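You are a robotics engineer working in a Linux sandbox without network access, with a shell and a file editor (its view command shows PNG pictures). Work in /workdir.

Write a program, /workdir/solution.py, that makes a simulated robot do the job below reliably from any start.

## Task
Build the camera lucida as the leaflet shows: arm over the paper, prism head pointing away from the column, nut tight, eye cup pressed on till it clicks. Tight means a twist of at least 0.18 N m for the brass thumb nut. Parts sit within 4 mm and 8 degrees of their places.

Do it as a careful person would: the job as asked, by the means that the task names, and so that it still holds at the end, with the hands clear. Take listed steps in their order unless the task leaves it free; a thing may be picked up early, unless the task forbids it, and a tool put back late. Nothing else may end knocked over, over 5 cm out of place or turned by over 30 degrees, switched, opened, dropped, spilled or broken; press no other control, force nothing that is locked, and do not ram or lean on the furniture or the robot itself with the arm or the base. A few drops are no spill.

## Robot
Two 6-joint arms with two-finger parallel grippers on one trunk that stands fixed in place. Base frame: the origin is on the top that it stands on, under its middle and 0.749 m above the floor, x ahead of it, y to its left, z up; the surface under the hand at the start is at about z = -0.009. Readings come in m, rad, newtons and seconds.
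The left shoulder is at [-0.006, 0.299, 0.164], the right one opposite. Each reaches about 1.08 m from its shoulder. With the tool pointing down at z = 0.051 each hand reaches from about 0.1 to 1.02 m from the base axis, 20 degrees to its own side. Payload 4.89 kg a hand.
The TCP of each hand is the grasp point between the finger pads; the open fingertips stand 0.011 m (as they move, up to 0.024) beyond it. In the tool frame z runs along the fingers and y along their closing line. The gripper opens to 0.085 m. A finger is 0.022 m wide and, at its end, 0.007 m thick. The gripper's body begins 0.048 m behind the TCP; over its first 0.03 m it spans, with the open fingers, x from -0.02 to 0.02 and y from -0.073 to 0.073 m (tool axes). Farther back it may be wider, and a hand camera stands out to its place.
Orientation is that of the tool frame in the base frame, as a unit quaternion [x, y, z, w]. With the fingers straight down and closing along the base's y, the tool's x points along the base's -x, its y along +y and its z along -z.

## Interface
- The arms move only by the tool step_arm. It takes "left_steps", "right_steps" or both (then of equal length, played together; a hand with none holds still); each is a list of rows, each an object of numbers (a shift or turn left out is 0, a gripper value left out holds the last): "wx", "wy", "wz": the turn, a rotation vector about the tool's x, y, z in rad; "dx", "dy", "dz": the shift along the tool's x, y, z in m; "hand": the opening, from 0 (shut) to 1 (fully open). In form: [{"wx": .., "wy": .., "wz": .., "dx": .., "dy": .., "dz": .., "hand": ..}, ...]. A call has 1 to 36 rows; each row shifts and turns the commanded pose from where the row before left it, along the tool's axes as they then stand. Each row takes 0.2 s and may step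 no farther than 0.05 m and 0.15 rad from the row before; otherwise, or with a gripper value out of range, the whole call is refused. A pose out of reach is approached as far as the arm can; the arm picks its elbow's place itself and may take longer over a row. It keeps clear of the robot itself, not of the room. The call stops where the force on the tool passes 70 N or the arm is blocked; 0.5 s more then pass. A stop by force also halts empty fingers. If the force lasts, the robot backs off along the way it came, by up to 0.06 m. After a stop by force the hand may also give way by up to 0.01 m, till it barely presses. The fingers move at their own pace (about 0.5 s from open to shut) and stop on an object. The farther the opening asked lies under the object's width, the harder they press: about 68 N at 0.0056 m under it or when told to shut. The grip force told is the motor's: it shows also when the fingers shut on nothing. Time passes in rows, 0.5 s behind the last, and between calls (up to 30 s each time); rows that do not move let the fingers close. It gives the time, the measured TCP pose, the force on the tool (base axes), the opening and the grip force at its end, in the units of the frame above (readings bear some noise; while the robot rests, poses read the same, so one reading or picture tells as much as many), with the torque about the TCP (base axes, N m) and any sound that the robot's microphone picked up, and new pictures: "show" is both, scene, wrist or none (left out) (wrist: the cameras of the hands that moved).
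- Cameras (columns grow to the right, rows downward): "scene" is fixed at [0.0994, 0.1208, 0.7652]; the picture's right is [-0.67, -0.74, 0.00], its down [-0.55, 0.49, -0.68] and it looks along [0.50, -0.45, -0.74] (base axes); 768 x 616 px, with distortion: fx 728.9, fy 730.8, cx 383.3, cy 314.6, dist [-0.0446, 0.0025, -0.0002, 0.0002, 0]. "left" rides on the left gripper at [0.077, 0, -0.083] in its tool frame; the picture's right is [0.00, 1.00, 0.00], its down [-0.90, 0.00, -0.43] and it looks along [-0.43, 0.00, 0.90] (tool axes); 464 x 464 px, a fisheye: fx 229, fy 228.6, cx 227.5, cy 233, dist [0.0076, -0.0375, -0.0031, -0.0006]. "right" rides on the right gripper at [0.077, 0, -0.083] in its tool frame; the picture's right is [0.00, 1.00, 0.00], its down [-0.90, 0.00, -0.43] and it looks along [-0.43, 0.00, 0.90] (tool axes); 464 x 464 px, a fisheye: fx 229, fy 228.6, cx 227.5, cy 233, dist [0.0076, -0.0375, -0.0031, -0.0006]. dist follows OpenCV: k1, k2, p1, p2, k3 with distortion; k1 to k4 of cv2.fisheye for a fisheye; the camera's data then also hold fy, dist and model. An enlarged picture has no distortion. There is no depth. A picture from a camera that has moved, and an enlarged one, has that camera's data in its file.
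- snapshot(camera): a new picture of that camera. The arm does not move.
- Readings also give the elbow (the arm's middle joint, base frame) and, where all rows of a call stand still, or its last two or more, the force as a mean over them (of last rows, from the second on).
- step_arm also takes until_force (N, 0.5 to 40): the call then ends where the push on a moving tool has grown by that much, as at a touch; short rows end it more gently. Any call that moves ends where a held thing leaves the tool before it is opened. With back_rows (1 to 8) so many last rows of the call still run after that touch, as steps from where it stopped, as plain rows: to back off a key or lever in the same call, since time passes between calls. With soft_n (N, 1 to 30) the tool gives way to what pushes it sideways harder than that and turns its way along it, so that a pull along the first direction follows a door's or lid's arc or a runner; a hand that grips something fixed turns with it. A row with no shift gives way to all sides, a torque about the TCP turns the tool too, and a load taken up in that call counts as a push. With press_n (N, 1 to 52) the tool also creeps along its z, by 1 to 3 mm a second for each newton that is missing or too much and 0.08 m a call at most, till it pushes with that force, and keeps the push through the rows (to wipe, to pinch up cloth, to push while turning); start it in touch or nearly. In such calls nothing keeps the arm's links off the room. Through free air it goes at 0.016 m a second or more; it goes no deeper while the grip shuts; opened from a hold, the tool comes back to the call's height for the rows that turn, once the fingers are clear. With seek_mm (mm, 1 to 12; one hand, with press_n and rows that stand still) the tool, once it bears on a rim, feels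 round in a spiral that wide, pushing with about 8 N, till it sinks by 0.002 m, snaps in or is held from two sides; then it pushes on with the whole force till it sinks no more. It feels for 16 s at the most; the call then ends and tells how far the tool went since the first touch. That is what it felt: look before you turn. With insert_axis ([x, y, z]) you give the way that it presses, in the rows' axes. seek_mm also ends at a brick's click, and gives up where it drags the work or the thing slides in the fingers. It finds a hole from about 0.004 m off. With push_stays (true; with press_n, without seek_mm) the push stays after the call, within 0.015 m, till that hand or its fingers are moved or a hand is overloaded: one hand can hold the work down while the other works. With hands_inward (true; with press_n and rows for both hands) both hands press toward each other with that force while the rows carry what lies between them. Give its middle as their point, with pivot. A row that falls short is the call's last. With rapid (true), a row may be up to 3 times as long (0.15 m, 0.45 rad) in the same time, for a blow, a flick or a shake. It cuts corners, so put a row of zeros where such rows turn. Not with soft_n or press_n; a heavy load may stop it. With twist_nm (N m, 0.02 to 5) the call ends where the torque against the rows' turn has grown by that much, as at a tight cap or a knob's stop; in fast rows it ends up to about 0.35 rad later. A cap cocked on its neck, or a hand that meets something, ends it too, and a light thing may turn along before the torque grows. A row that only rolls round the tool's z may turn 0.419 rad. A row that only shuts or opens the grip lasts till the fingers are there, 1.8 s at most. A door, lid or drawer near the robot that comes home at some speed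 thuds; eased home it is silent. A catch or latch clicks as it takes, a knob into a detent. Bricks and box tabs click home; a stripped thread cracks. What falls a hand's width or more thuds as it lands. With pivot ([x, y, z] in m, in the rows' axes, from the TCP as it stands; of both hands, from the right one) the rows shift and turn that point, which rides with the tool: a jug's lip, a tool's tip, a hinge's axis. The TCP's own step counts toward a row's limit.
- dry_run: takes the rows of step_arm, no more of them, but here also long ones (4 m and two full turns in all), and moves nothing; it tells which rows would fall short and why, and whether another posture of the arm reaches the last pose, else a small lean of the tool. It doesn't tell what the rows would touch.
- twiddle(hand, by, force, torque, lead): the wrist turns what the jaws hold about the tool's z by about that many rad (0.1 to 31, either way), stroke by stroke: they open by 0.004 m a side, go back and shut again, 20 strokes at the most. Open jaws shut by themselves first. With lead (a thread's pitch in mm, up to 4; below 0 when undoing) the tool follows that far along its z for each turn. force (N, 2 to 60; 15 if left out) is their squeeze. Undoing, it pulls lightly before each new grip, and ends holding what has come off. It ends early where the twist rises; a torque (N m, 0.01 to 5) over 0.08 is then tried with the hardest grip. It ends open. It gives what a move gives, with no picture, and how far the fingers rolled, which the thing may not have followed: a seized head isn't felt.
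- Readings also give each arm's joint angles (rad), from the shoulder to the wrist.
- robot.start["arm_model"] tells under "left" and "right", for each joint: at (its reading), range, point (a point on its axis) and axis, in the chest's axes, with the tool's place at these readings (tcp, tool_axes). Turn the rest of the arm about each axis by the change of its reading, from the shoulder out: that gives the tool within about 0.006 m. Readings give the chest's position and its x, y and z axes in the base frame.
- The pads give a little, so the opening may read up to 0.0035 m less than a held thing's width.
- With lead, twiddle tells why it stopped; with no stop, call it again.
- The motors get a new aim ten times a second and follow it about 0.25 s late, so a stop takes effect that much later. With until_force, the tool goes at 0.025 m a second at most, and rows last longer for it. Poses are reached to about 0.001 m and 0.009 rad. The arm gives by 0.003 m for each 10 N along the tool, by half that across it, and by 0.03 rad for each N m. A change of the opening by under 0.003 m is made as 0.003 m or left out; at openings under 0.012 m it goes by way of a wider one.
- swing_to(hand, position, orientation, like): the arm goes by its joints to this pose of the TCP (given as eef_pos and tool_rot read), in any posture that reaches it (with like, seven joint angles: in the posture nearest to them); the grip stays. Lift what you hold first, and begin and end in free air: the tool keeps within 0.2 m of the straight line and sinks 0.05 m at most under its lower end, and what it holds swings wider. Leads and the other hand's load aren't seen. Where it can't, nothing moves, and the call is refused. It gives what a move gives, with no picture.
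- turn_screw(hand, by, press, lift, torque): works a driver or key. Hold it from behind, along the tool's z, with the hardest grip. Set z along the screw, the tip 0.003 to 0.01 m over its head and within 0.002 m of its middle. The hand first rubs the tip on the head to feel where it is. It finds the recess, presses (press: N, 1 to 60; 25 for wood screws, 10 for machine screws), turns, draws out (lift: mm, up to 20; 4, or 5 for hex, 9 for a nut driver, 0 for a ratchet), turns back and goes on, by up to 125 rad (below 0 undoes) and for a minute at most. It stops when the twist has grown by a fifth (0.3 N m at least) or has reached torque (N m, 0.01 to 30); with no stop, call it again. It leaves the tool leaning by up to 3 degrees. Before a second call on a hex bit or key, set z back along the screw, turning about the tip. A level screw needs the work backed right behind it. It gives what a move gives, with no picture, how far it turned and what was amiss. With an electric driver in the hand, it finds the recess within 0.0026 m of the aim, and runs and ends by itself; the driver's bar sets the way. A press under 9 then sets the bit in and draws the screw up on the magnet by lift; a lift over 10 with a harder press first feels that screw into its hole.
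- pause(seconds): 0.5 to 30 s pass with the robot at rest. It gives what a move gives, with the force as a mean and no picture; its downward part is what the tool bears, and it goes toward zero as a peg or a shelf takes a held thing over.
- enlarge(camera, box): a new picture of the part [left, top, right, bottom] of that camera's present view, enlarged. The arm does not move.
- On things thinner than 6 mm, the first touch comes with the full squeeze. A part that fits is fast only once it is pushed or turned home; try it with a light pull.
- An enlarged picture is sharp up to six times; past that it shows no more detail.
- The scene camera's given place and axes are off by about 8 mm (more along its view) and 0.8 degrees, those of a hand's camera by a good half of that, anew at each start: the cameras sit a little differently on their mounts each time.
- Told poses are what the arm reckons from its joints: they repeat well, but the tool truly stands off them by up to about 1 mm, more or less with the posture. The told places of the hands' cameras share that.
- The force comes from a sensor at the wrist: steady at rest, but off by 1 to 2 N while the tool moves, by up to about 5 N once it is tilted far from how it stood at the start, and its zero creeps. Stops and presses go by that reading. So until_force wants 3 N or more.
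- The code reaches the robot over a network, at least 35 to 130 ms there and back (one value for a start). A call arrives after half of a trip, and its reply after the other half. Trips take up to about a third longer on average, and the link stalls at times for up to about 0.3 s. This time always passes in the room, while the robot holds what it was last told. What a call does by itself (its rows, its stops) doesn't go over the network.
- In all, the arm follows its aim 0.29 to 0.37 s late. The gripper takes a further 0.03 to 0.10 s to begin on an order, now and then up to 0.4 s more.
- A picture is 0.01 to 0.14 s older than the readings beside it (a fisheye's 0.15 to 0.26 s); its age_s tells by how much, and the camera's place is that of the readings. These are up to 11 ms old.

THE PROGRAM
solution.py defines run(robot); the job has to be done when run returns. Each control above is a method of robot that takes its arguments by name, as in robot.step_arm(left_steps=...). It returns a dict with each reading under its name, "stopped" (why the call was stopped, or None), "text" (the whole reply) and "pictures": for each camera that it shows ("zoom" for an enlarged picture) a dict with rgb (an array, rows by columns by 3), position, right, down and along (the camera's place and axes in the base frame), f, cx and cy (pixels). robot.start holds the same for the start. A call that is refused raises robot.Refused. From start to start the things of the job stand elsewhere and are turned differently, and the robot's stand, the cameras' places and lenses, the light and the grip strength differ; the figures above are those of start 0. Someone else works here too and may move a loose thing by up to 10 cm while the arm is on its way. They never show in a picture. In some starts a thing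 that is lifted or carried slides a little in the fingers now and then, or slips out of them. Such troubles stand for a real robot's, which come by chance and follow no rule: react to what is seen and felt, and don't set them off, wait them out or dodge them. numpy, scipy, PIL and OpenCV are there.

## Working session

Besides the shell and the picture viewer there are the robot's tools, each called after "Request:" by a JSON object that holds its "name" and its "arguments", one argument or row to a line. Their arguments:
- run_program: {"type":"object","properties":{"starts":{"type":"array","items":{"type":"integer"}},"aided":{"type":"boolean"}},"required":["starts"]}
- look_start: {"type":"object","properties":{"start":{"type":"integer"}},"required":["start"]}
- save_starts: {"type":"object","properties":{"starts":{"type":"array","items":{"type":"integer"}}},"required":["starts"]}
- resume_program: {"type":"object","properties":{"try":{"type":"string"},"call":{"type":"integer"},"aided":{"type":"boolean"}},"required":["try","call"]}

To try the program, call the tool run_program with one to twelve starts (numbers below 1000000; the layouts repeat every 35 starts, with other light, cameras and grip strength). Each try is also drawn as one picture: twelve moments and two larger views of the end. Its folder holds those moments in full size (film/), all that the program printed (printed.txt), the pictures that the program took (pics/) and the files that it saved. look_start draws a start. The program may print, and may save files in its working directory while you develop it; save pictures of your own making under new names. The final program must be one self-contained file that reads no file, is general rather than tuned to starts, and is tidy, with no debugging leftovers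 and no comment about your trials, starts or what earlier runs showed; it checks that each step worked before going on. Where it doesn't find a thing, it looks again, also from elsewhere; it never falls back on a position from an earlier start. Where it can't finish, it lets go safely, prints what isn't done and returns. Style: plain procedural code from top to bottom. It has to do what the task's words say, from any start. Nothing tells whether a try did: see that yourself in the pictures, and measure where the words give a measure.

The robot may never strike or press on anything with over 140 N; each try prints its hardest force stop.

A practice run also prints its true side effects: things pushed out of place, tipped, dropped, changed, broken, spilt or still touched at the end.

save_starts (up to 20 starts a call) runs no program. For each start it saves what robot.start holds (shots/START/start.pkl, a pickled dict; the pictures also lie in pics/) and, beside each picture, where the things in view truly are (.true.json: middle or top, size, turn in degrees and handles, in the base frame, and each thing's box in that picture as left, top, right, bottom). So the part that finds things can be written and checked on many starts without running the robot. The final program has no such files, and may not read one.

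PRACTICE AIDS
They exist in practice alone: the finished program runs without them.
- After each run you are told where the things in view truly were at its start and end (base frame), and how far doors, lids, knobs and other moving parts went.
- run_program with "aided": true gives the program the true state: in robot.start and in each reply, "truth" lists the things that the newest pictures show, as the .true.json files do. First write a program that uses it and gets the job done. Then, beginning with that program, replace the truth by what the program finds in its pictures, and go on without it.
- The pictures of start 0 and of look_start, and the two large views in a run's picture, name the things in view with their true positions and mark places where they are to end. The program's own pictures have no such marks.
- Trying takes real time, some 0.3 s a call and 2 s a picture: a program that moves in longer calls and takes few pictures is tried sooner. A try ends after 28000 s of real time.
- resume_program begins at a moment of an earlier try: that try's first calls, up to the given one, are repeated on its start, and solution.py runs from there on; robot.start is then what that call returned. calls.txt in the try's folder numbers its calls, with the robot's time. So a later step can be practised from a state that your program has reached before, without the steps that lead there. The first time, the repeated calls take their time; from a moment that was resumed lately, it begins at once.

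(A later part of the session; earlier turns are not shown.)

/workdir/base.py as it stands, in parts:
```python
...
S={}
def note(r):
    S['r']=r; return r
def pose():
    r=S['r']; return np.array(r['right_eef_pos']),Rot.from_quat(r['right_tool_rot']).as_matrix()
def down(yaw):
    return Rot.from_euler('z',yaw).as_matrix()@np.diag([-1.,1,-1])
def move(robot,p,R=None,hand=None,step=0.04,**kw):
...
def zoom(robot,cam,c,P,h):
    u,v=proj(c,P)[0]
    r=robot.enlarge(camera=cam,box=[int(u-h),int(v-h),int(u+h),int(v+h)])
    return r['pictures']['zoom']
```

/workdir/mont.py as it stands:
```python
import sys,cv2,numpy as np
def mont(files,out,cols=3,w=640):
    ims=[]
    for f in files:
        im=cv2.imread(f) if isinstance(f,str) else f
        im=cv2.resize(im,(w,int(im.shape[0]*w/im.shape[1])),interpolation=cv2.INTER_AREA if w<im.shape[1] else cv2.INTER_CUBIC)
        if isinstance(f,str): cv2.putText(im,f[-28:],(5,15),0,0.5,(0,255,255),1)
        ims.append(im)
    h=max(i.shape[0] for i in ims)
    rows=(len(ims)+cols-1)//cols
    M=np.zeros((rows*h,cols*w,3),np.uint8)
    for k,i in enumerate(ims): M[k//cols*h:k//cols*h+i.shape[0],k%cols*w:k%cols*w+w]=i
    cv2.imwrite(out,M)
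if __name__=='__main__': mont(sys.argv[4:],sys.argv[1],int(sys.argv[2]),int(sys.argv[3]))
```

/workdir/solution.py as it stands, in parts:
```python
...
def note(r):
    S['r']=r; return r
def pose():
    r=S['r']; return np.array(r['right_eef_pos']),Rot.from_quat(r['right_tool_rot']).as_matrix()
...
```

```bash
cd /workdir; cat base.py > solution.py; cat >> solution.py <<'E'
def still(robot,n=2):
    return note(robot.step_arm(right_steps=[{}]*n))
def camnow():
    p,R=pose()
    c=dict(S['c0']); c.update(position=p+R@[0.0764,0,-0.0833],right=R@[0,1,0],down=R@[-0.903,0,-0.4295],along=R@[-0.4295,0,0.903]); return c
def run(robot):
    note(robot.start); S['c0']=robot.start['pictures']['right']
    T={t['name']:t for t in robot.start['truth']}
    move(robot,[0.5,-0.35,0.3],down(0))
    b=T['lucida board']; 
    T['socket']=dict(centre=[b['centre'][0]+0.08,b['centre'][1]-0.003,0.03],foot_top_z=[0,0.043])
    out={}
    for n in ['brass column','socket','prism arm','brass thumb nut','prism head','eye cup']:
        c=np.array(T[n]['centre']); top=T[n]['foot_top_z'][1]
        p,_=pose(); move(robot,[p[0],p[1],0.19]); move(robot,[c[0],c[1],0.19],down(0))
        out[n]=[]
        views=[(0,0,0),(1.57,0,0),(-1.57,0,0),(-3.0,0,0),(0,0.6,0),(0,-0.45,0)]
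        if n=='socket': views=[(0,0,0),(1.57,0,0),(-1.57,0,0),(-2.8,0,0),(-1.57,0.6,0),(-1.57,-0.3,0),(0,0,0.1)]
        if n=='brass column': views+=[(-1.57,0.9,0)]
        if n in('brass thumb nut','prism head','eye cup','prism arm'): views=[(0,0,0),(1.57,0,0),(-1.57,0,0),(-2.8,0,0),(-1.57,0.7,0)]
        for yaw,tilt,up in views:
            R=down(yaw)@Rot.from_rotvec([0,-tilt,0]).as_matrix()
            P=np.array([c[0],c[1],top])
            move(robot,P-R[:,2]*((0.06 if n=='socket' else 0.035)+up),R); r=still(robot)
            z=zoom(robot,'right',camnow(),P-[0,0,0.012 if n!='brass column' else 0.02],(90 if n in ('prism arm','socket') else 50) if tilt<0.8 else 110)
            out[n].append((z,pose()))
        print(n,r['right_joint angles'])
    pickle.dump(out,open('cal0.pkl','wb'))
    move(robot,[0.35,-0.35,0.15],down(0))
    for q in ([0.26,-0.42],[0.24,-0.42],[0.22,-0.42],[0.198,-0.446],[0.185,-0.333]):
        p,R=pose(); d=R.T@(np.array(q+[0.15])-p)
        r=robot.dry_run(right_steps=[dict(dx=d[0],dy=d[1],dz=d[2]),dict(dz=0.14)])
        print(q,r)
E
```

```text
(no output)
```

Request:
{"name": "run_program", "arguments": {
  "starts": [0],
  "aided": true
}}

```text
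start 0: the program crashed; ended at 116 s after 86 calls; force stops 0; side effects: none; picture: runs/004_start0/film.png
truly, at the start (base frame, m): lucida board middle [0.508, -0.392, 0.017], turned 178.0 degrees; brass column middle [0.701, -0.332, 0.062], turned 179.0 degrees; prism arm middle [0.659, -0.206, 0.004], turned 121.0 degrees; prism head middle [0.293, -0.212, 0.007], turned -25.0 degrees; brass thumb nut middle [0.47, -0.227, -0.002], turned -43.0 degrees; eye cup middle [0.324, -0.407, -0.001], turned 43.0 degrees; leaflet middle [0.537, -0.627, 0.125], turned 180.0 degrees; column holder middle [0.701, -0.332, 0.004], turned 179.0 degrees
truly, at the end (base frame, m): lucida board middle [0.508, -0.392, 0.017], turned 178.0 degrees; brass column middle [0.701, -0.332, 0.062], turned 179.0 degrees; prism arm middle [0.659, -0.206, 0.004], turned 121.0 degrees; prism head middle [0.293, -0.212, 0.007], turned -25.0 degrees; brass thumb nut middle [0.47, -0.227, -0.002], turned -43.0 degrees; eye cup middle [0.324, -0.407, -0.001], turned 43.0 degrees; column holder middle [0.701, -0.332, 0.004], turned 179.0 degrees; black thumb nut middle [0.853, -0.182, -0.002], turned -174.0 degrees; black thumb nut middle [0.919, -0.185, -0.002], turned -174.0 degrees; grid pane middle [0.905, -0.317, 0.048], turned -84.0 degrees; pane holder middle [0.903, -0.317, 0.003], turned -174.0 degrees; leaflet middle [0.537, -0.627, 0.125], turned 180.0 degrees
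brass column [0.255, 0.63, 0.0, 1.41, 1.742, 2.431, 1.958]
socket [-0.209, 0.106, 0.0, 1.836, 1.946, 1.573, -0.204]
prism arm [0.332, 0.698, 0.0, 1.433, 1.848, 2.047, 2.293]
brass thumb nut [0.319, 0.518, 0.0, 1.681, 2.056, 1.986, 1.915]
Traceback (most recent call last):
  File "solution.py", line 65, in run
    z=zoom(robot,'right',camnow(),P-[0,0,0.012 if n!='brass column' else 0.02],(90 if n in ('prism arm','socket') else 50) if tilt<0.8 else 110)
  File "solution.py", line 39, in zoom
    r=robot.enlarge(camera=cam,box=[int(u-h),int(v-h),int(u+h),int(v+h)])
Refused: -64 is not a number from 0 to 464
```

```bash
cd /workdir; P=runs/004_start0/pics; ls $P/*zoom.png | wc -l; python3 mont.py m3.png 6 330 $(ls $P/*zoom.png ); tail -5 runs/004_start0/calls.txt
```

```text
24
81 111.3 s enlarge
82 112.3 s step_arm
83 113.2 s step_arm
84 114.2 s step_arm
85 115.4 s step_arm
```

View /workdir/m3.png

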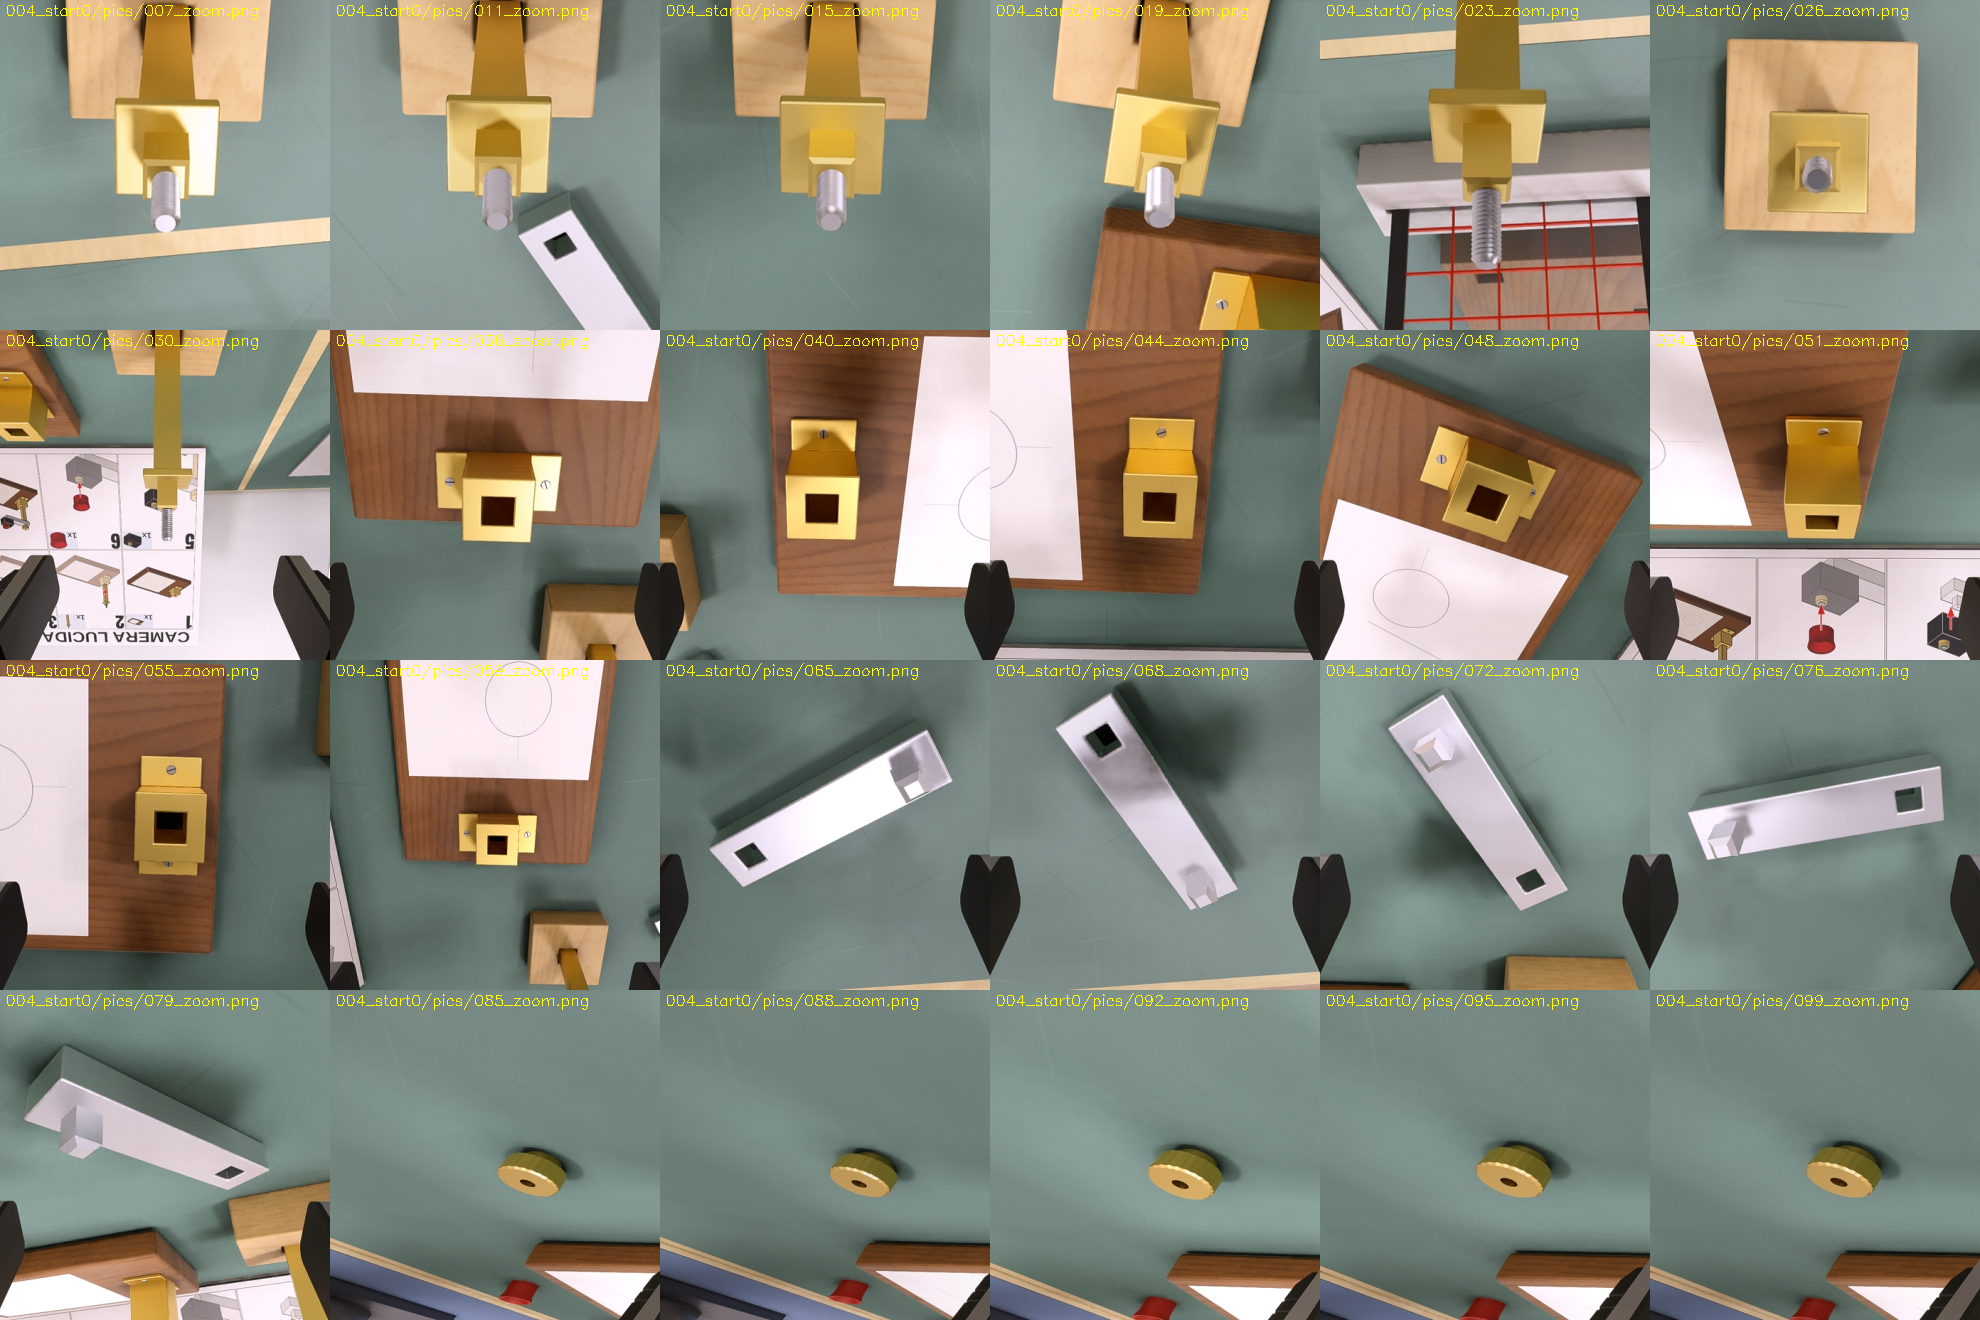

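```bash
cd /workdir; python3 - <<'E'
s=open('solution.py').read()
s=s.replace("""break
    return r""","""break
    if np.linalg.norm(pose()[0]-p)>0.004: print('SHORT',p,{k:v for k,v in r.items() if k not in('truth','text','pictures') and 'left' not in k})
    return r""")
s=s.replace("""    move(robot,[0.5,-0.35,0.3],down(0))""","""    note(robot.step_arm(left_steps=[dict(dy=0.04)]*10))
    move(robot,[0.5,-0.35,0.3],down(0))""")
open('solution.py','w').write(s)
E
```

```text
(no output)
```

Request:
{"name": "run_program", "arguments": {
  "starts": [0],
  "aided": true
}}

```text
start 0: the program ran to its end; ended at 186 s after 122 calls; force stops 0; side effects: none; picture: runs/005_start0/film.png
truly, at the start (base frame, m): lucida board middle [0.508, -0.392, 0.017], turned 178.0 degrees; brass column middle [0.701, -0.332, 0.062], turned 179.0 degrees; prism arm middle [0.659, -0.206, 0.004], turned 121.0 degrees; prism head middle [0.293, -0.212, 0.007], turned -25.0 degrees; brass thumb nut middle [0.47, -0.227, -0.002], turned -43.0 degrees; eye cup middle [0.324, -0.407, -0.001], turned 43.0 degrees; leaflet middle [0.537, -0.627, 0.125], turned 180.0 degrees; column holder middle [0.701, -0.332, 0.004], turned 179.0 degrees
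truly, at the end (base frame, m): lucida board middle [0.508, -0.392, 0.017], turned 178.0 degrees; brass column middle [0.701, -0.332, 0.062], turned 179.0 degrees; prism arm middle [0.659, -0.206, 0.004], turned 121.0 degrees; prism head middle [0.293, -0.212, 0.007], turned -25.0 degrees; brass thumb nut middle [0.47, -0.227, -0.002], turned -43.0 degrees; eye cup middle [0.324, -0.407, -0.001], turned 43.0 degrees; leaflet middle [0.537, -0.627, 0.125], turned 180.0 degrees; column holder middle [0.701, -0.332, 0.004], turned 179.0 degrees
'foot_top_z': [-0.009, 0.018]}, {'name': 'prism head', 'centre': [0.293, -0.212, 0.007], 'size': [0.041, 0.028, 0.033], 'yaw': -25.0, 'tilt': 0, 'foot_top_z': [-0.009, 0.023]}, {'name': 'brass thumb nut', 'centre': [0.47, -0.227, -0.002], 'size': [0.024, 0.024, 0.015], 'yaw': -43.0, 'tilt': 0, 'foot_top_z': [-0.009, 0.006]}, {'name': 'eye cup', 'centre': [0.324, -0.407, -0.001], 'size': [0.024, 0.024, 0.016], 'yaw': 43.0, 'tilt': 0, 'foot_top_z': [-0.009, 0.007]}, {'name': 'leaflet', 'centre': [0.537, -0.627, 0.125], 'size': [0.425, 0.195, 0.268], 'yaw': 180.0, 'tilt': 0, 'foot_top_z': [-0.009, 0.259]}, {'name': 'column holder', 'centre': [0.701, -0.332, 0.004], 'size': [0.065, 0.065, 0.026], 'yaw': 179.0, 'tilt': 0, 'foot_top_z': [-0.009, 0.017]}], 'pictures': {}}
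[0.185, -0.333] {'stopped': None, 'text': "right hand would fall short: row 1, 2 (row 1: the arm would meet the robot's body; short by 0.041 m and 0.0 rad; no clear posture reaches the last pose from here; it does with the tool turned by [-0.367, 0.367, 0.0] rad about the base axes)", 'right hand would fall short': "row 1, 2 (row 1: the arm would meet the robot's body; short by 0.041 m and 0.0 rad; no clear posture reaches the last pose from here; it does with the tool turned by [-0.367, 0.367, 0.0] rad about the base axes)", 'truth': [{'name': 'lucida board', 'centre': [0.508, -0.392, 0.017], 'size': [0.214, 0.149, 0.052], 'yaw': 178.0, 'tilt': 0, 'foot_top_z': [-0.009, 0.043]}, {'name': 'brass column', 'centre': [0.701, -0.332, 0.062], 'size': [0.022, 0.022, 0.132], 'yaw': 179.0, 'tilt': 0, 'foot_top_z': [-0.004, 0.128]}, {'name': 'prism arm', 'centre': [0.659, -0.206, 0.004], 'size': [0.099, 0.024, 0.027], 'yaw': 121.0, 'tilt': 0, 'foot_top_z': [-0.009, 0.018]}, {'name': 'prism head', 'centre': [0.293, -0.212, 0.007], 'size': [0.041, 0.028, 0.033], 'yaw': -25.0, 'tilt': 0, 'foot_top_z': [-0.009, 0.023]}, {'name': 'brass thumb nut', 'centre': [0.47, -0.227, -0.002], 'size': [0.024, 0.024, 0.015], 'yaw': -43.0, 'tilt': 0, 'foot_top_z': [-0.009, 0.006]}, {'name': 'eye cup', 'centre': [0.324, -0.407, -0.001], 'size': [0.024, 0.024, 0.016], 'yaw': 43.0, 'tilt': 0, 'foot_top_z': [-0.009, 0.007]}, {'name': 'leaflet', 'centre': [0.537, -0.627, 0.125], 'size': [0.425, 0.195, 0.268], 'yaw': 180.0, 'tilt': 0, 'foot_top_z': [-0.009, 0.259]}, {'name': 'column holder', 'centre': [0.701, -0.332, 0.004], 'size': [0.065, 0.065, 0.026], 'yaw': 179.0, 'tilt': 0, 'foot_top_z': [-0.009, 0.017]}], 'pictures': {}}
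```

```bash
cd /workdir; cut -c1-420 runs/005_start0/printed.txt; P=runs/005_start0/pics; python3 mont.py m3.png 5 400 $(ls $P/*zoom.png | tail -15); python3 mont.py m4.png 3 660 $(ls $P/*zoom.png | sed -n '1p;5p;6p;8p;12p;20p'); ls runs/005_start0
```

```text
brass column [0.253, 0.632, 0.0, 1.407, 1.738, 2.431, 1.96]
socket [-0.209, 0.106, 0.0, 1.834, 1.943, 1.571, -0.209]
prism arm [0.391, 0.731, 0.0, 1.435, 1.85, 2.211, 2.066]
brass thumb nut [0.492, 0.445, 0.0, 1.969, 2.037, 2.176, 2.182]
prism head [0.726, 0.202, 0.0, 2.224, 1.92, 2.072, 2.428]
eye cup [0.206, 0.066, 0.0, 2.623, 2.517, 2.255, 1.838]
[0.26, -0.42] {'stopped': None, 'text': "right hand would fall short: row 1, 2 (row 1: the arm would meet the robot's body; short by 0.004 m and 0.0 rad; another posture of the arm reaches the last pose)", 'right hand would fall short': "row 1, 2 (row 1: the arm would meet the robot's body; short by 0.004 m and 0.0 rad; another posture of the arm reaches the last pose)", 'truth': [{'name': 'lucida board', 'centre': [
[0.24, -0.42] {'stopped': None, 'text': "right hand would fall short: row 1, 2 (row 1: the arm would meet the robot's body; short by 0.02 m and 0.0 rad; no clear posture reaches the last pose from here; it does with the tool turned by [-0.262, 0.0, 0.0] rad about the base axes)", 'right hand would fall short': "row 1, 2 (row 1: the arm would meet the robot's body; short by 0.02 m and 0.0 rad; no clear posture reaches
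[0.22, -0.42] {'stopped': None, 'text': "right hand would fall short: row 1, 2 (row 1: the arm would meet the robot's body; short by 0.037 m and 0.0 rad; no clear posture reaches the last pose from here; it does with the tool turned by [-0.192, 0.192, 0.0] rad about the base axes)", 'right hand would fall short': "row 1, 2 (row 1: the arm would meet the robot's body; short by 0.037 m and 0.0 rad; no clear posture rea
[0.198, -0.446] {'stopped': None, 'text': "right hand would fall short: row 1, 2 (row 1: the arm would meet the robot's body; short by 0.07 m and 0.0 rad; no clear posture reaches the last pose from here; it does with the tool turned by [0.0, 0.524, 0.0] rad about the base axes)", 'right hand would fall short': "row 1, 2 (row 1: the arm would meet the robot's body; short by 0.07 m and 0.0 rad; no clear posture reache
[0.185, -0.333] {'stopped': None, 'text': "right hand would fall short: row 1, 2 (row 1: the arm would meet the robot's body; short by 0.041 m and 0.0 rad; no clear posture reaches the last pose from here; it does with the tool turned by [-0.367, 0.367, 0.0] rad about the base axes)", 'right hand would fall short': "row 1, 2 (row 1: the arm would meet the robot's body; short by 0.041 m and 0.0 rad; no clear posture r
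cal0.pkl
calls.txt
film
film.png
pics
printed.txt
solution.py
```

View /workdir/m3.png

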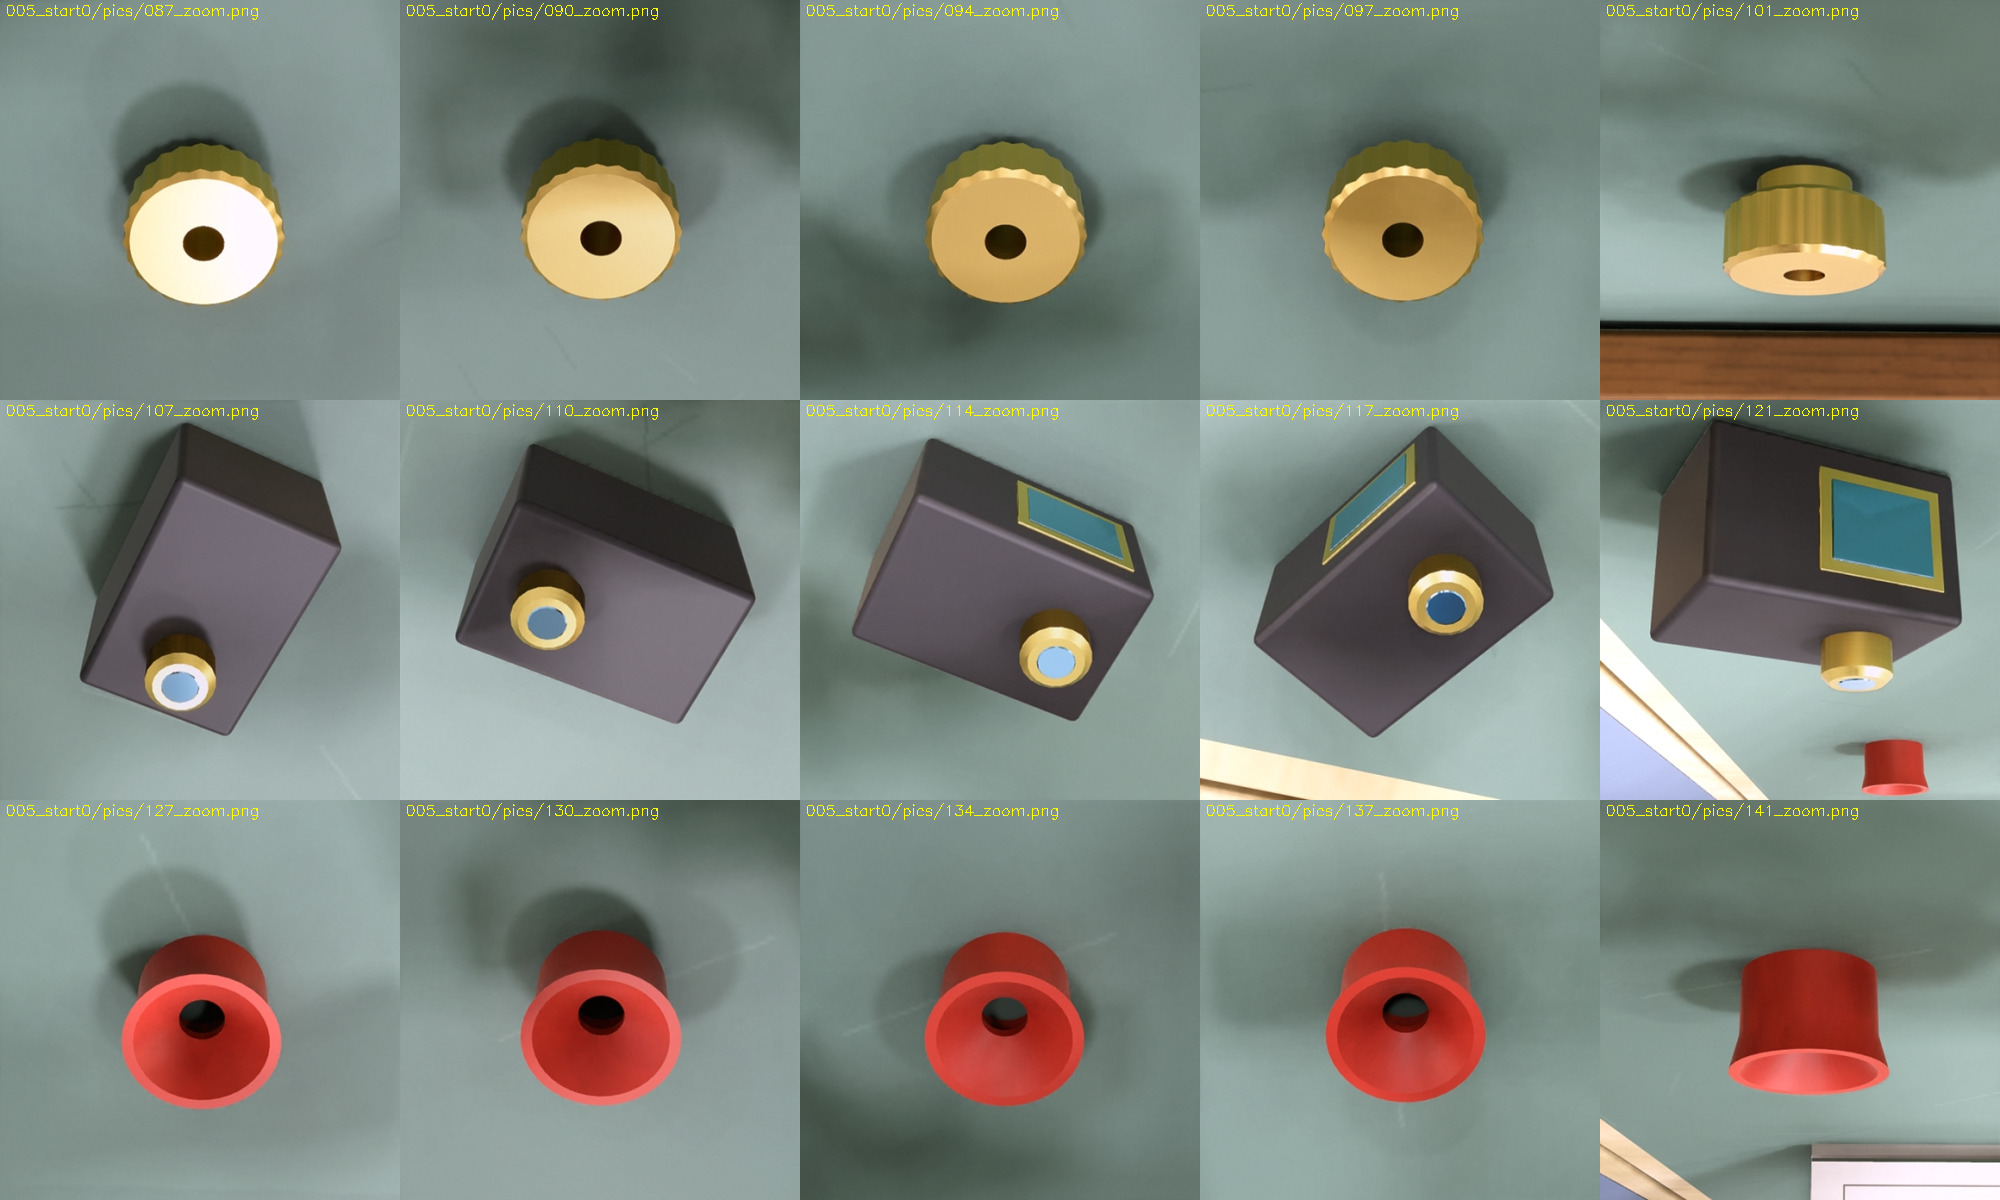

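View /workdir/m4.png

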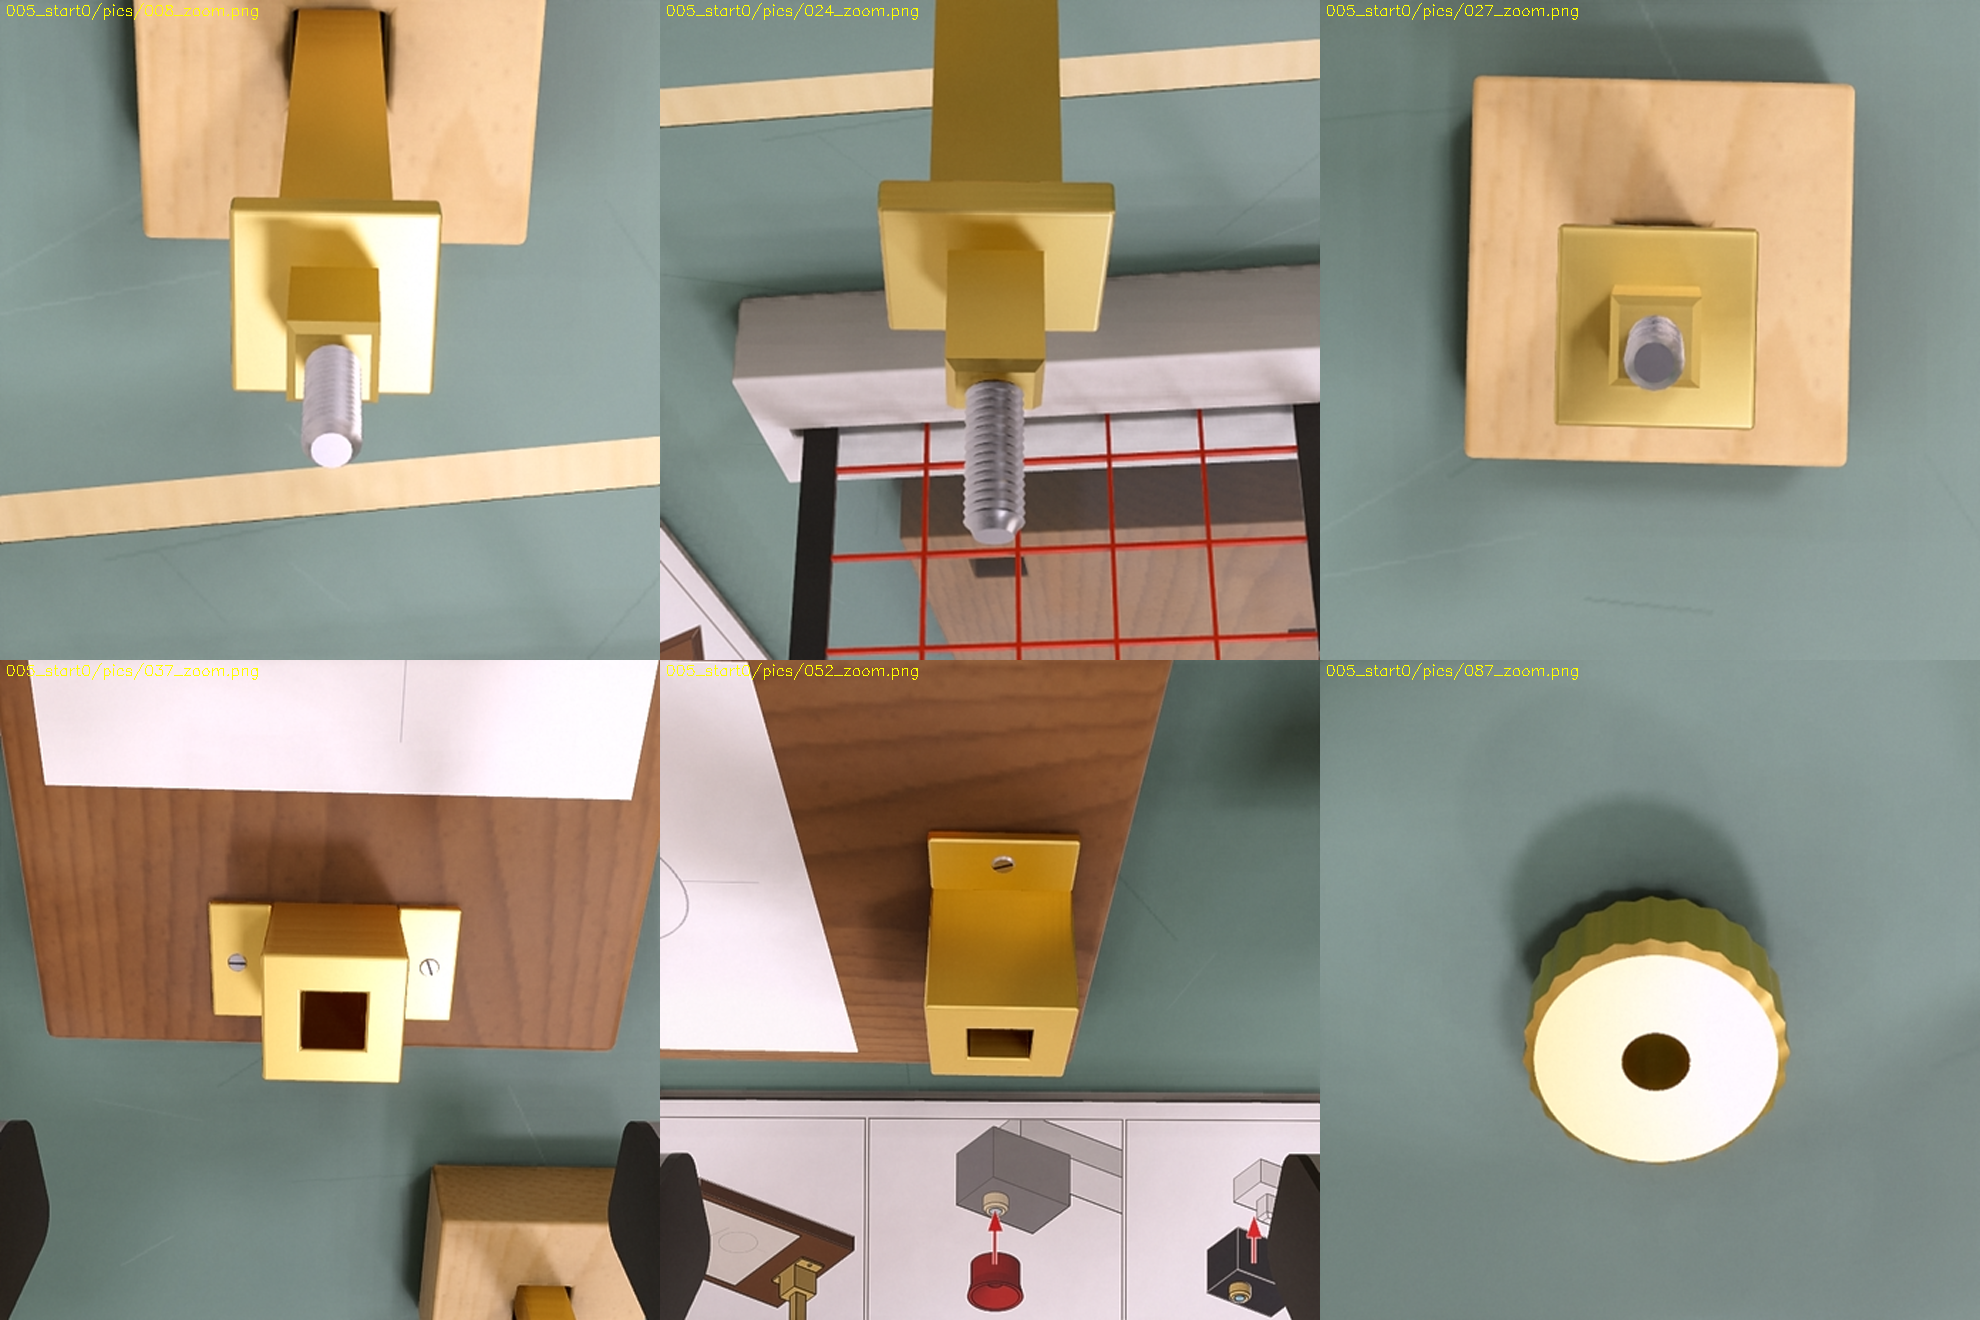

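```bash
cd /workdir; cat > geo.py <<'E'
import numpy as np, cv2, pickle
from scipy.spatial.transform import Rotation as Rot
from scipy.optimize import least_squares
from mont import mont
np.set_printoptions(precision=3,suppress=True,linewidth=200)
rv=lambda w:Rot.from_rotvec(w).as_matrix()
def rect(x0,x1,y0,y1,z,n=12):
    c=np.array([[x0,y0,z],[x1,y0,z],[x1,y1,z],[x0,y1,z]],float)
    return [seg(c[i],c[(i+1)%4],n) for i in range(4)]
def seg(a,b,n=12):
    a,b=np.array(a,float),np.array(b,float);t=np.linspace(.1,.9,n)[:,None]
    return np.hstack([a+(b-a)*t,np.tile((b-a)/np.linalg.norm(b-a),(n,1))])
def posts(x0,x1,y0,y1,z0,z1,n=6):
    return [seg([x,y,z0],[x,y,z1],n) for x in(x0,x1) for y in (y0,y1)]
def circ(r,z,x=0,n=36):
    a=np.arange(n)*2*np.pi/n
    return [np.stack([x+r*np.cos(a),r*np.sin(a),0*a+z,-np.sin(a),np.cos(a),0*a],1)]
def limbs(r,z0,z1,eye,x=0):
    d=eye[:2]-[x,0];a=np.arctan2(d[1],d[0]);b=np.arccos(min(1,r/np.hypot(*d)))
    return [seg([x+r*np.cos(t),r*np.sin(t),z0],[x+r*np.cos(t),r*np.sin(t),z1],6) for t in(a+b,a-b)]
def box(x0,x1,y0,y1,z0,z1):
    return np.array([[1,0,0,x1],[-1,0,0,-x0],[0,1,0,y1],[0,-1,0,-y0],[0,0,1,z1],[0,0,-1,-z0]],float)
def cyl(r,z0,z1,x=0,r1=None):
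    a=np.arange(24)*2*np.pi/24;k=0 if r1 is None else (r1-r)/(z1-z0)
    return np.vstack([np.stack([np.cos(a),np.sin(a),0*a-k,r*0.99+x*np.cos(a)-k*z0],1),[[0,0,1,z1],[0,0,-1,-z0]]])
sq=lambda a:(-a,a,-a,a)
D0=dict(b_x0=-27,b_x1=187,b_y=74.5,b_t=17,p_x0=32,p_x1=178,p_y=65,pl_x=15,pl_y=29,pl_z=19,s_a=14.2,s_z=52,s_h=6.8,
 c_a=6.5,c_z1=103,c_f=11.1,c_z2=106,c_t=4.7,c_z3=116,c_r=2.8,c_rt=1.9,c_z4=132,h_a=32.5,h_z=20.6,
 a_x0=-12,a_x1=87,a_y=12,a_z=14,a_h=5,a_px=75,a_pa=4.6,a_pz=23,a_pt=2.8,a_pz2=27,
 n_r1=7.5,n_z1=4.5,n_r2=11.8,n_z2=14,n_r3=11,n_z3=15,n_h=3,
 e_x=20.5,e_y=14,e_z=26,e_ex=11,e_r=5.4,e_z1=31,e_r2=4.3,e_z2=32.5,e_r3=2.8,
 u_r=10.2,u_z1=11,u_r2=12,u_z2=16,u_r3=10.3,u_h=3.6,u_hz=9)
def shape(n,d,eye):
    g=lambda *k:[d[i] for i in k]
    if n=='socket':
        B=(d['b_x0'],d['b_x1'],-d['b_y'],d['b_y']);PL=(-d['pl_x'],d['pl_x'],-d['pl_y'],d['pl_y'])
        return rect(*B,d['b_t'],20)+rect(d['p_x0'],d['p_x1'],-d['p_y'],d['p_y'],d['p_z'],20)+rect(*PL,d['pl_z'])+rect(*sq(d['s_a']),d['s_z'])+rect(*sq(d['s_h']),d['s_z']),[box(*sq(d['s_a']),0,d['s_z'])]
    if n=='brass column':
        return posts(*sq(d['c_a']),25,d['c_z1'],20)+rect(*sq(d['c_f']),d['c_z1'])+rect(*sq(d['c_f']),d['c_z2'])+rect(*sq(d['c_t']),d['c_z2'],5)+rect(*sq(d['c_t']),d['c_z3'],5)+posts(*sq(d['c_t']),d['c_z2'],d['c_z3'])+limbs(d['c_r'],d['c_z3']+1,d['c_z4']-1,eye)+circ(d['c_rt'],d['c_z4'],n=16)+rect(*sq(d['h_a']),d['h_z']),[box(*sq(d['c_a']),0,d['c_z1']),box(*sq(d['c_f']),d['c_z1'],d['c_z2']),box(*sq(d['c_t']),d['c_z2'],d['c_z3']),cyl(d['c_r'],d['c_z3'],d['c_z4']-1)]
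    if n=='prism arm':
        B=(d['a_x0'],d['a_x1'],-d['a_y'],d['a_y']);P=lambda a:(d['a_px']-a,d['a_px']+a,-a,a)
        return rect(*B,d['a_z'],16)+rect(*B,0,8)+rect(*sq(d['a_h']),d['a_z'],6)+rect(*P(d['a_pa']),d['a_z'],5)+rect(*P(d['a_pa']),d['a_pz'],5)+rect(*P(d['a_pt']),d['a_pz2'],5)+posts(*P(d['a_pa']),d['a_z'],d['a_pz']),[box(*B,0,d['a_z']),box(*P(d['a_pa']),0,d['a_pz']+1),box(*P(d['a_pt']),0,d['a_pz2'])]
    if n=='brass thumb nut':
        return circ(d['n_r1'],0)+limbs(d['n_r1'],0,d['n_z1'],eye)+circ(d['n_r2'],d['n_z1'])+limbs(d['n_r2'],d['n_z1'],d['n_z2'],eye)+circ(d['n_r2'],d['n_z2'])+circ(d['n_r3'],d['n_z3'])+circ(d['n_h'],d['n_z3']),[cyl(d['n_r1'],0,d['n_z1']),cyl(d['n_r2'],d['n_z1'],d['n_z2']),cyl(d['n_r3'],5,d['n_z3'])]
    if n=='prism head':
        B=(-d['e_x'],d['e_x'],-d['e_y'],d['e_y']);x=d['e_ex']
        return rect(*B,d['e_z'])+rect(*B,0)+posts(*B,0,d['e_z'])+circ(d['e_r'],d['e_z'],x)+circ(d['e_r'],d['e_z1'],x)+circ(d['e_r2'],d['e_z2'],x)+circ(d['e_r3'],d['e_z2'],x),[box(*B,0,d['e_z']),cyl(d['e_r'],0,d['e_z1'],x),cyl(d['e_r2'],0,d['e_z2'],x)]
    if n=='eye cup':
        return circ(d['u_r'],0)+limbs(d['u_r'],0,d['u_z1'],eye)+circ(d['u_r2'],d['u_z2'])+circ(d['u_r3'],d['u_z2']),[cyl(d['u_r'],0,d['u_z1']),cyl(d['u_r'],d['u_z1'],d['u_z2'],r1=d['u_r2'])]
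def visible(P,eye,solids):
    ok=np.ones(len(P),bool)
    for H in solids:
        a=P@H[:,:3].T-H[:,3]+0.15;b=(eye-P)@H[:,:3].T
        t=-a/np.where(abs(b)<1e-9,1e-9,b)
        ok&=np.maximum(np.where(b<0,t,-9).max(1),0)>=np.minimum(np.where(b>=0,t,9).min(1),1)
    return ok
def camera(z,he):
    R=np.stack([z['right'],z['down'],z['along']],1);u,_,v=np.linalg.svd(R);R=u@v
    return R@rv(he[3:]/1000),np.array(z['position'])*1000+R@he[:3]
def project(n,d,z,he,pose):
    Rc,pc=camera(z,he);R=rv([pose[4]/1000,pose[5]/1000,0])@rv([0,0,pose[3]/1000]);eye=R.T@(pc-pose[:3])
    E,sol=shape(n,d,eye);E=np.vstack(E)
    def pr(P):
        Q=(P@R.T+pose[:3]-pc)@Rc;return Q[:,:2]/Q[:,2:]*z['f']+[z['cx'],z['cy']]
    uv=pr(E[:,:3]);t=pr(E[:,:3]+.1*E[:,3:])-uv;t/=np.linalg.norm(t,axis=1)[:,None]+1e-9
    return uv,t[:,::-1]*[1,-1],E,eye,sol
def match(z,uv,nr,w):
    if 'im' not in z: z['im']=cv2.GaussianBlur(np.log(z['rgb'].astype(np.float32)+40),(0,0),0.8)
    s=np.arange(-w-1,w+1.01,.5);tn=nr[:,::-1]*[1,-1];pf=0
    for o in(-2,0,2):
        Q=(uv[:,None]+s[None,:,None]*nr[:,None]+o*tn[:,None]).astype(np.float32)
        pf=pf+cv2.remap(z['im'],Q[...,0],Q[...,1],cv2.INTER_LINEAR,borderMode=cv2.BORDER_REPLICATE)/3
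    g=np.linalg.norm(pf[:,2:]-pf[:,:-2],axis=2);s=s[2:-2]
    pk=(g[:,1:-1]>=g[:,2:])&(g[:,1:-1]>g[:,:-2])
    k=(pk*np.sqrt(g[:,1:-1])*np.exp(-(s/w)**2*1.5)).argmax(1);i=np.arange(len(k))
    a,b,c=g[i,k],g[i,k+1],g[i,k+2]
    off=s[k]+.25*(a-c)/np.minimum(a-2*b+c,-1e-9)
    return uv+off[:,None]*nr,pk[i,k]*np.clip((b-.015)/.06,0,1)
def draw(n,d,z,he,pose,k=2):
    uv,nr,E,eye,sol=project(n,d,z,he,pose);v=visible(E[:,:3],eye,sol)
    im=cv2.resize(z['rgb'][...,::-1],None,fx=k,fy=k,interpolation=cv2.INTER_CUBIC)
    for p in uv[v]:
        if abs(p).max()<2000: cv2.circle(im,tuple(int(x) for x in((p+.5)*k-.5)*16),24,(255,0,255),-1,cv2.LINE_AA,4)
    return im
def solve(data,d,he,poses,free,fithe,ws,tilt=False):
    names=list(poses)
    for w in ws:
        obs=[]
        for n in names:
            for z,_ in data[n]:
                uv,nr,E,eye,sol=project(n,d,z,he,poses[n]);v=visible(E[:,:3],eye,sol)&(uv>4).all(1)&(uv<np.array(z['rgb'].shape[1::-1])-4).all(1)
                m,wt=match(z,uv[v],nr[v],w);obs.append((n,z,v,m,nr[v],wt))
        def un(x):
            dd=dict(d);dd.update(zip(free,x[6:6+len(free)]));return dd,x[:6],dict(zip(names,x[6+len(free):].reshape(-1,6)))
        x0=np.r_[he,[d[k] for k in free],np.concatenate([poses[n] for n in names])]
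        pw=np.r_[[.05 if fithe else 1e3]*6,[.3]*len(free),[0,0,0,.01,10,10]*len(names)]
        def res(x,sp=False):
            dd,h,ps=un(x);r=[((project(n,dd,z,h,ps[n])[0][v]-m)*nr).sum(1) for n,z,v,m,nr,wt in obs]
            return r if sp else np.concatenate(r)
        W=np.concatenate([o[5] for o in obs]);r0=res(x0);J=np.stack([(res(x0+.01*e)-r0)/.01 for e in np.eye(len(x0))],1);dx=0*x0
        for it in range(8):
            ww=W/(1+((r0+J@dx)/max(w/4,.7))**2)
            dx=-np.linalg.solve(J.T@(J*ww[:,None])+np.diag(pw**2+1e-6),J.T@(ww*r0))
        rs=res(x0+dx,True);d,he,poses=un(x0+dx)
    for o,r in zip(obs,rs): print(o[0][:9],'%.2f'%np.median(abs(r[o[5]>.5])),end='; ')
    print();return d,he,poses
if __name__=='__main__':
    data=pickle.load(open('runs/005_start0/cal0.pkl','rb'))
    d=dict(D0,p_z=17.5);he=np.zeros(6);r=lambda a:np.radians(a)*1000
    P={'socket':[588,-395,-9,r(178),0,0],'brass column':[701,-332,-4,r(179),0,0],'prism arm':[659-37.5*np.cos(np.radians(121)),-206-37.5*np.sin(np.radians(121)),-9,r(121),0,0],'brass thumb nut':[470,-227,-9,0,0,0],'prism head':[293,-212,-9,r(-25),0,0],'eye cup':[324,-407,-9,0,0,0]}
    P={k:np.array(v,float) for k,v in P.items()}
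    d,he,p=solve(data,d,he,{k:P[k] for k in['eye cup','prism head','prism arm']},[],True,[40,30,20,12,8,5]);P.update(p);print(he,p)
    d,he,P=solve(data,d,he,P,[],False,[12,8]);print(he,P)
    pickle.dump((d,he,P),open('g1.pkl','wb'))
    mont([draw(n,d,data[n][i][0],he,P[n]) for n in P for i in(0,4)],'m1.png',4,500)
E
time python3 geo.py
```

```text
eye cup 0.87; eye cup 0.90; eye cup 1.39; eye cup 0.98; eye cup 1.14; prism hea 1.55; prism hea 1.43; prism hea 1.16; prism hea 1.63; prism hea 1.48; prism arm 1.22; prism arm 1.12; prism arm 0.89; prism arm 1.45; prism arm 0.81; 
[ 0.471  2.274  5.448 15.416 -4.708 -7.436] {'eye cup': array([ 324.229, -407.612,   -8.373,   -7.969,   -0.181,   -0.02 ]), 'prism head': array([ 292.624, -211.994,   -8.833, -427.206,   -0.604,   -0.831]), 'prism arm': array([ 678.561, -238.411,   -9.089, 2122.148,    0.607,    0.421])}
socket 1.50; socket 1.81; socket 1.39; socket 1.58; socket 1.63; socket 1.91; socket 2.09; brass col 1.55; brass col 1.47; brass col 0.95; brass col 1.49; brass col 0.91; brass col 1.47; brass col 1.22; prism arm 1.19; prism arm 1.17; prism arm 1.28; prism arm 1.76; prism arm 1.12; brass thu 1.31; brass thu 0.95; brass thu 1.25; brass thu 1.31; brass thu 1.11; prism hea 2.12; prism hea 1.60; prism hea 1.45; prism hea 1.96; prism hea 2.15; eye cup 0.90; eye cup 1.12; eye cup 1.48; eye cup 0.99; eye cup 1.47; 
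[ 0.471  2.275  5.448 15.416 -4.708 -7.436] {'socket': array([ 589.087, -395.103,   -8.818, 3131.665,   -0.045,    0.383]), 'brass column': array([ 701.351, -332.582,   -4.934, 3132.41 ,   -0.175,    0.178]), 'prism arm': array([ 678.612, -238.513,   -9.107, 2121.749,    0.68 ,    0.487]), 'brass thumb nut': array([ 470.208, -227.45 ,   -8.208,   -1.669,   -0.02 ,    0.004]), 'prism head': array([ 292.601, -211.99 ,   -8.832, -426.789,   -0.638,   -1.008]), 'eye cup': array([ 324.231, -407.599,   -8.394,   -9.936,   -0.196,   -0.02 ])}
real	0m3.911s
user	0m4.334s
sys	0m0.334s
```

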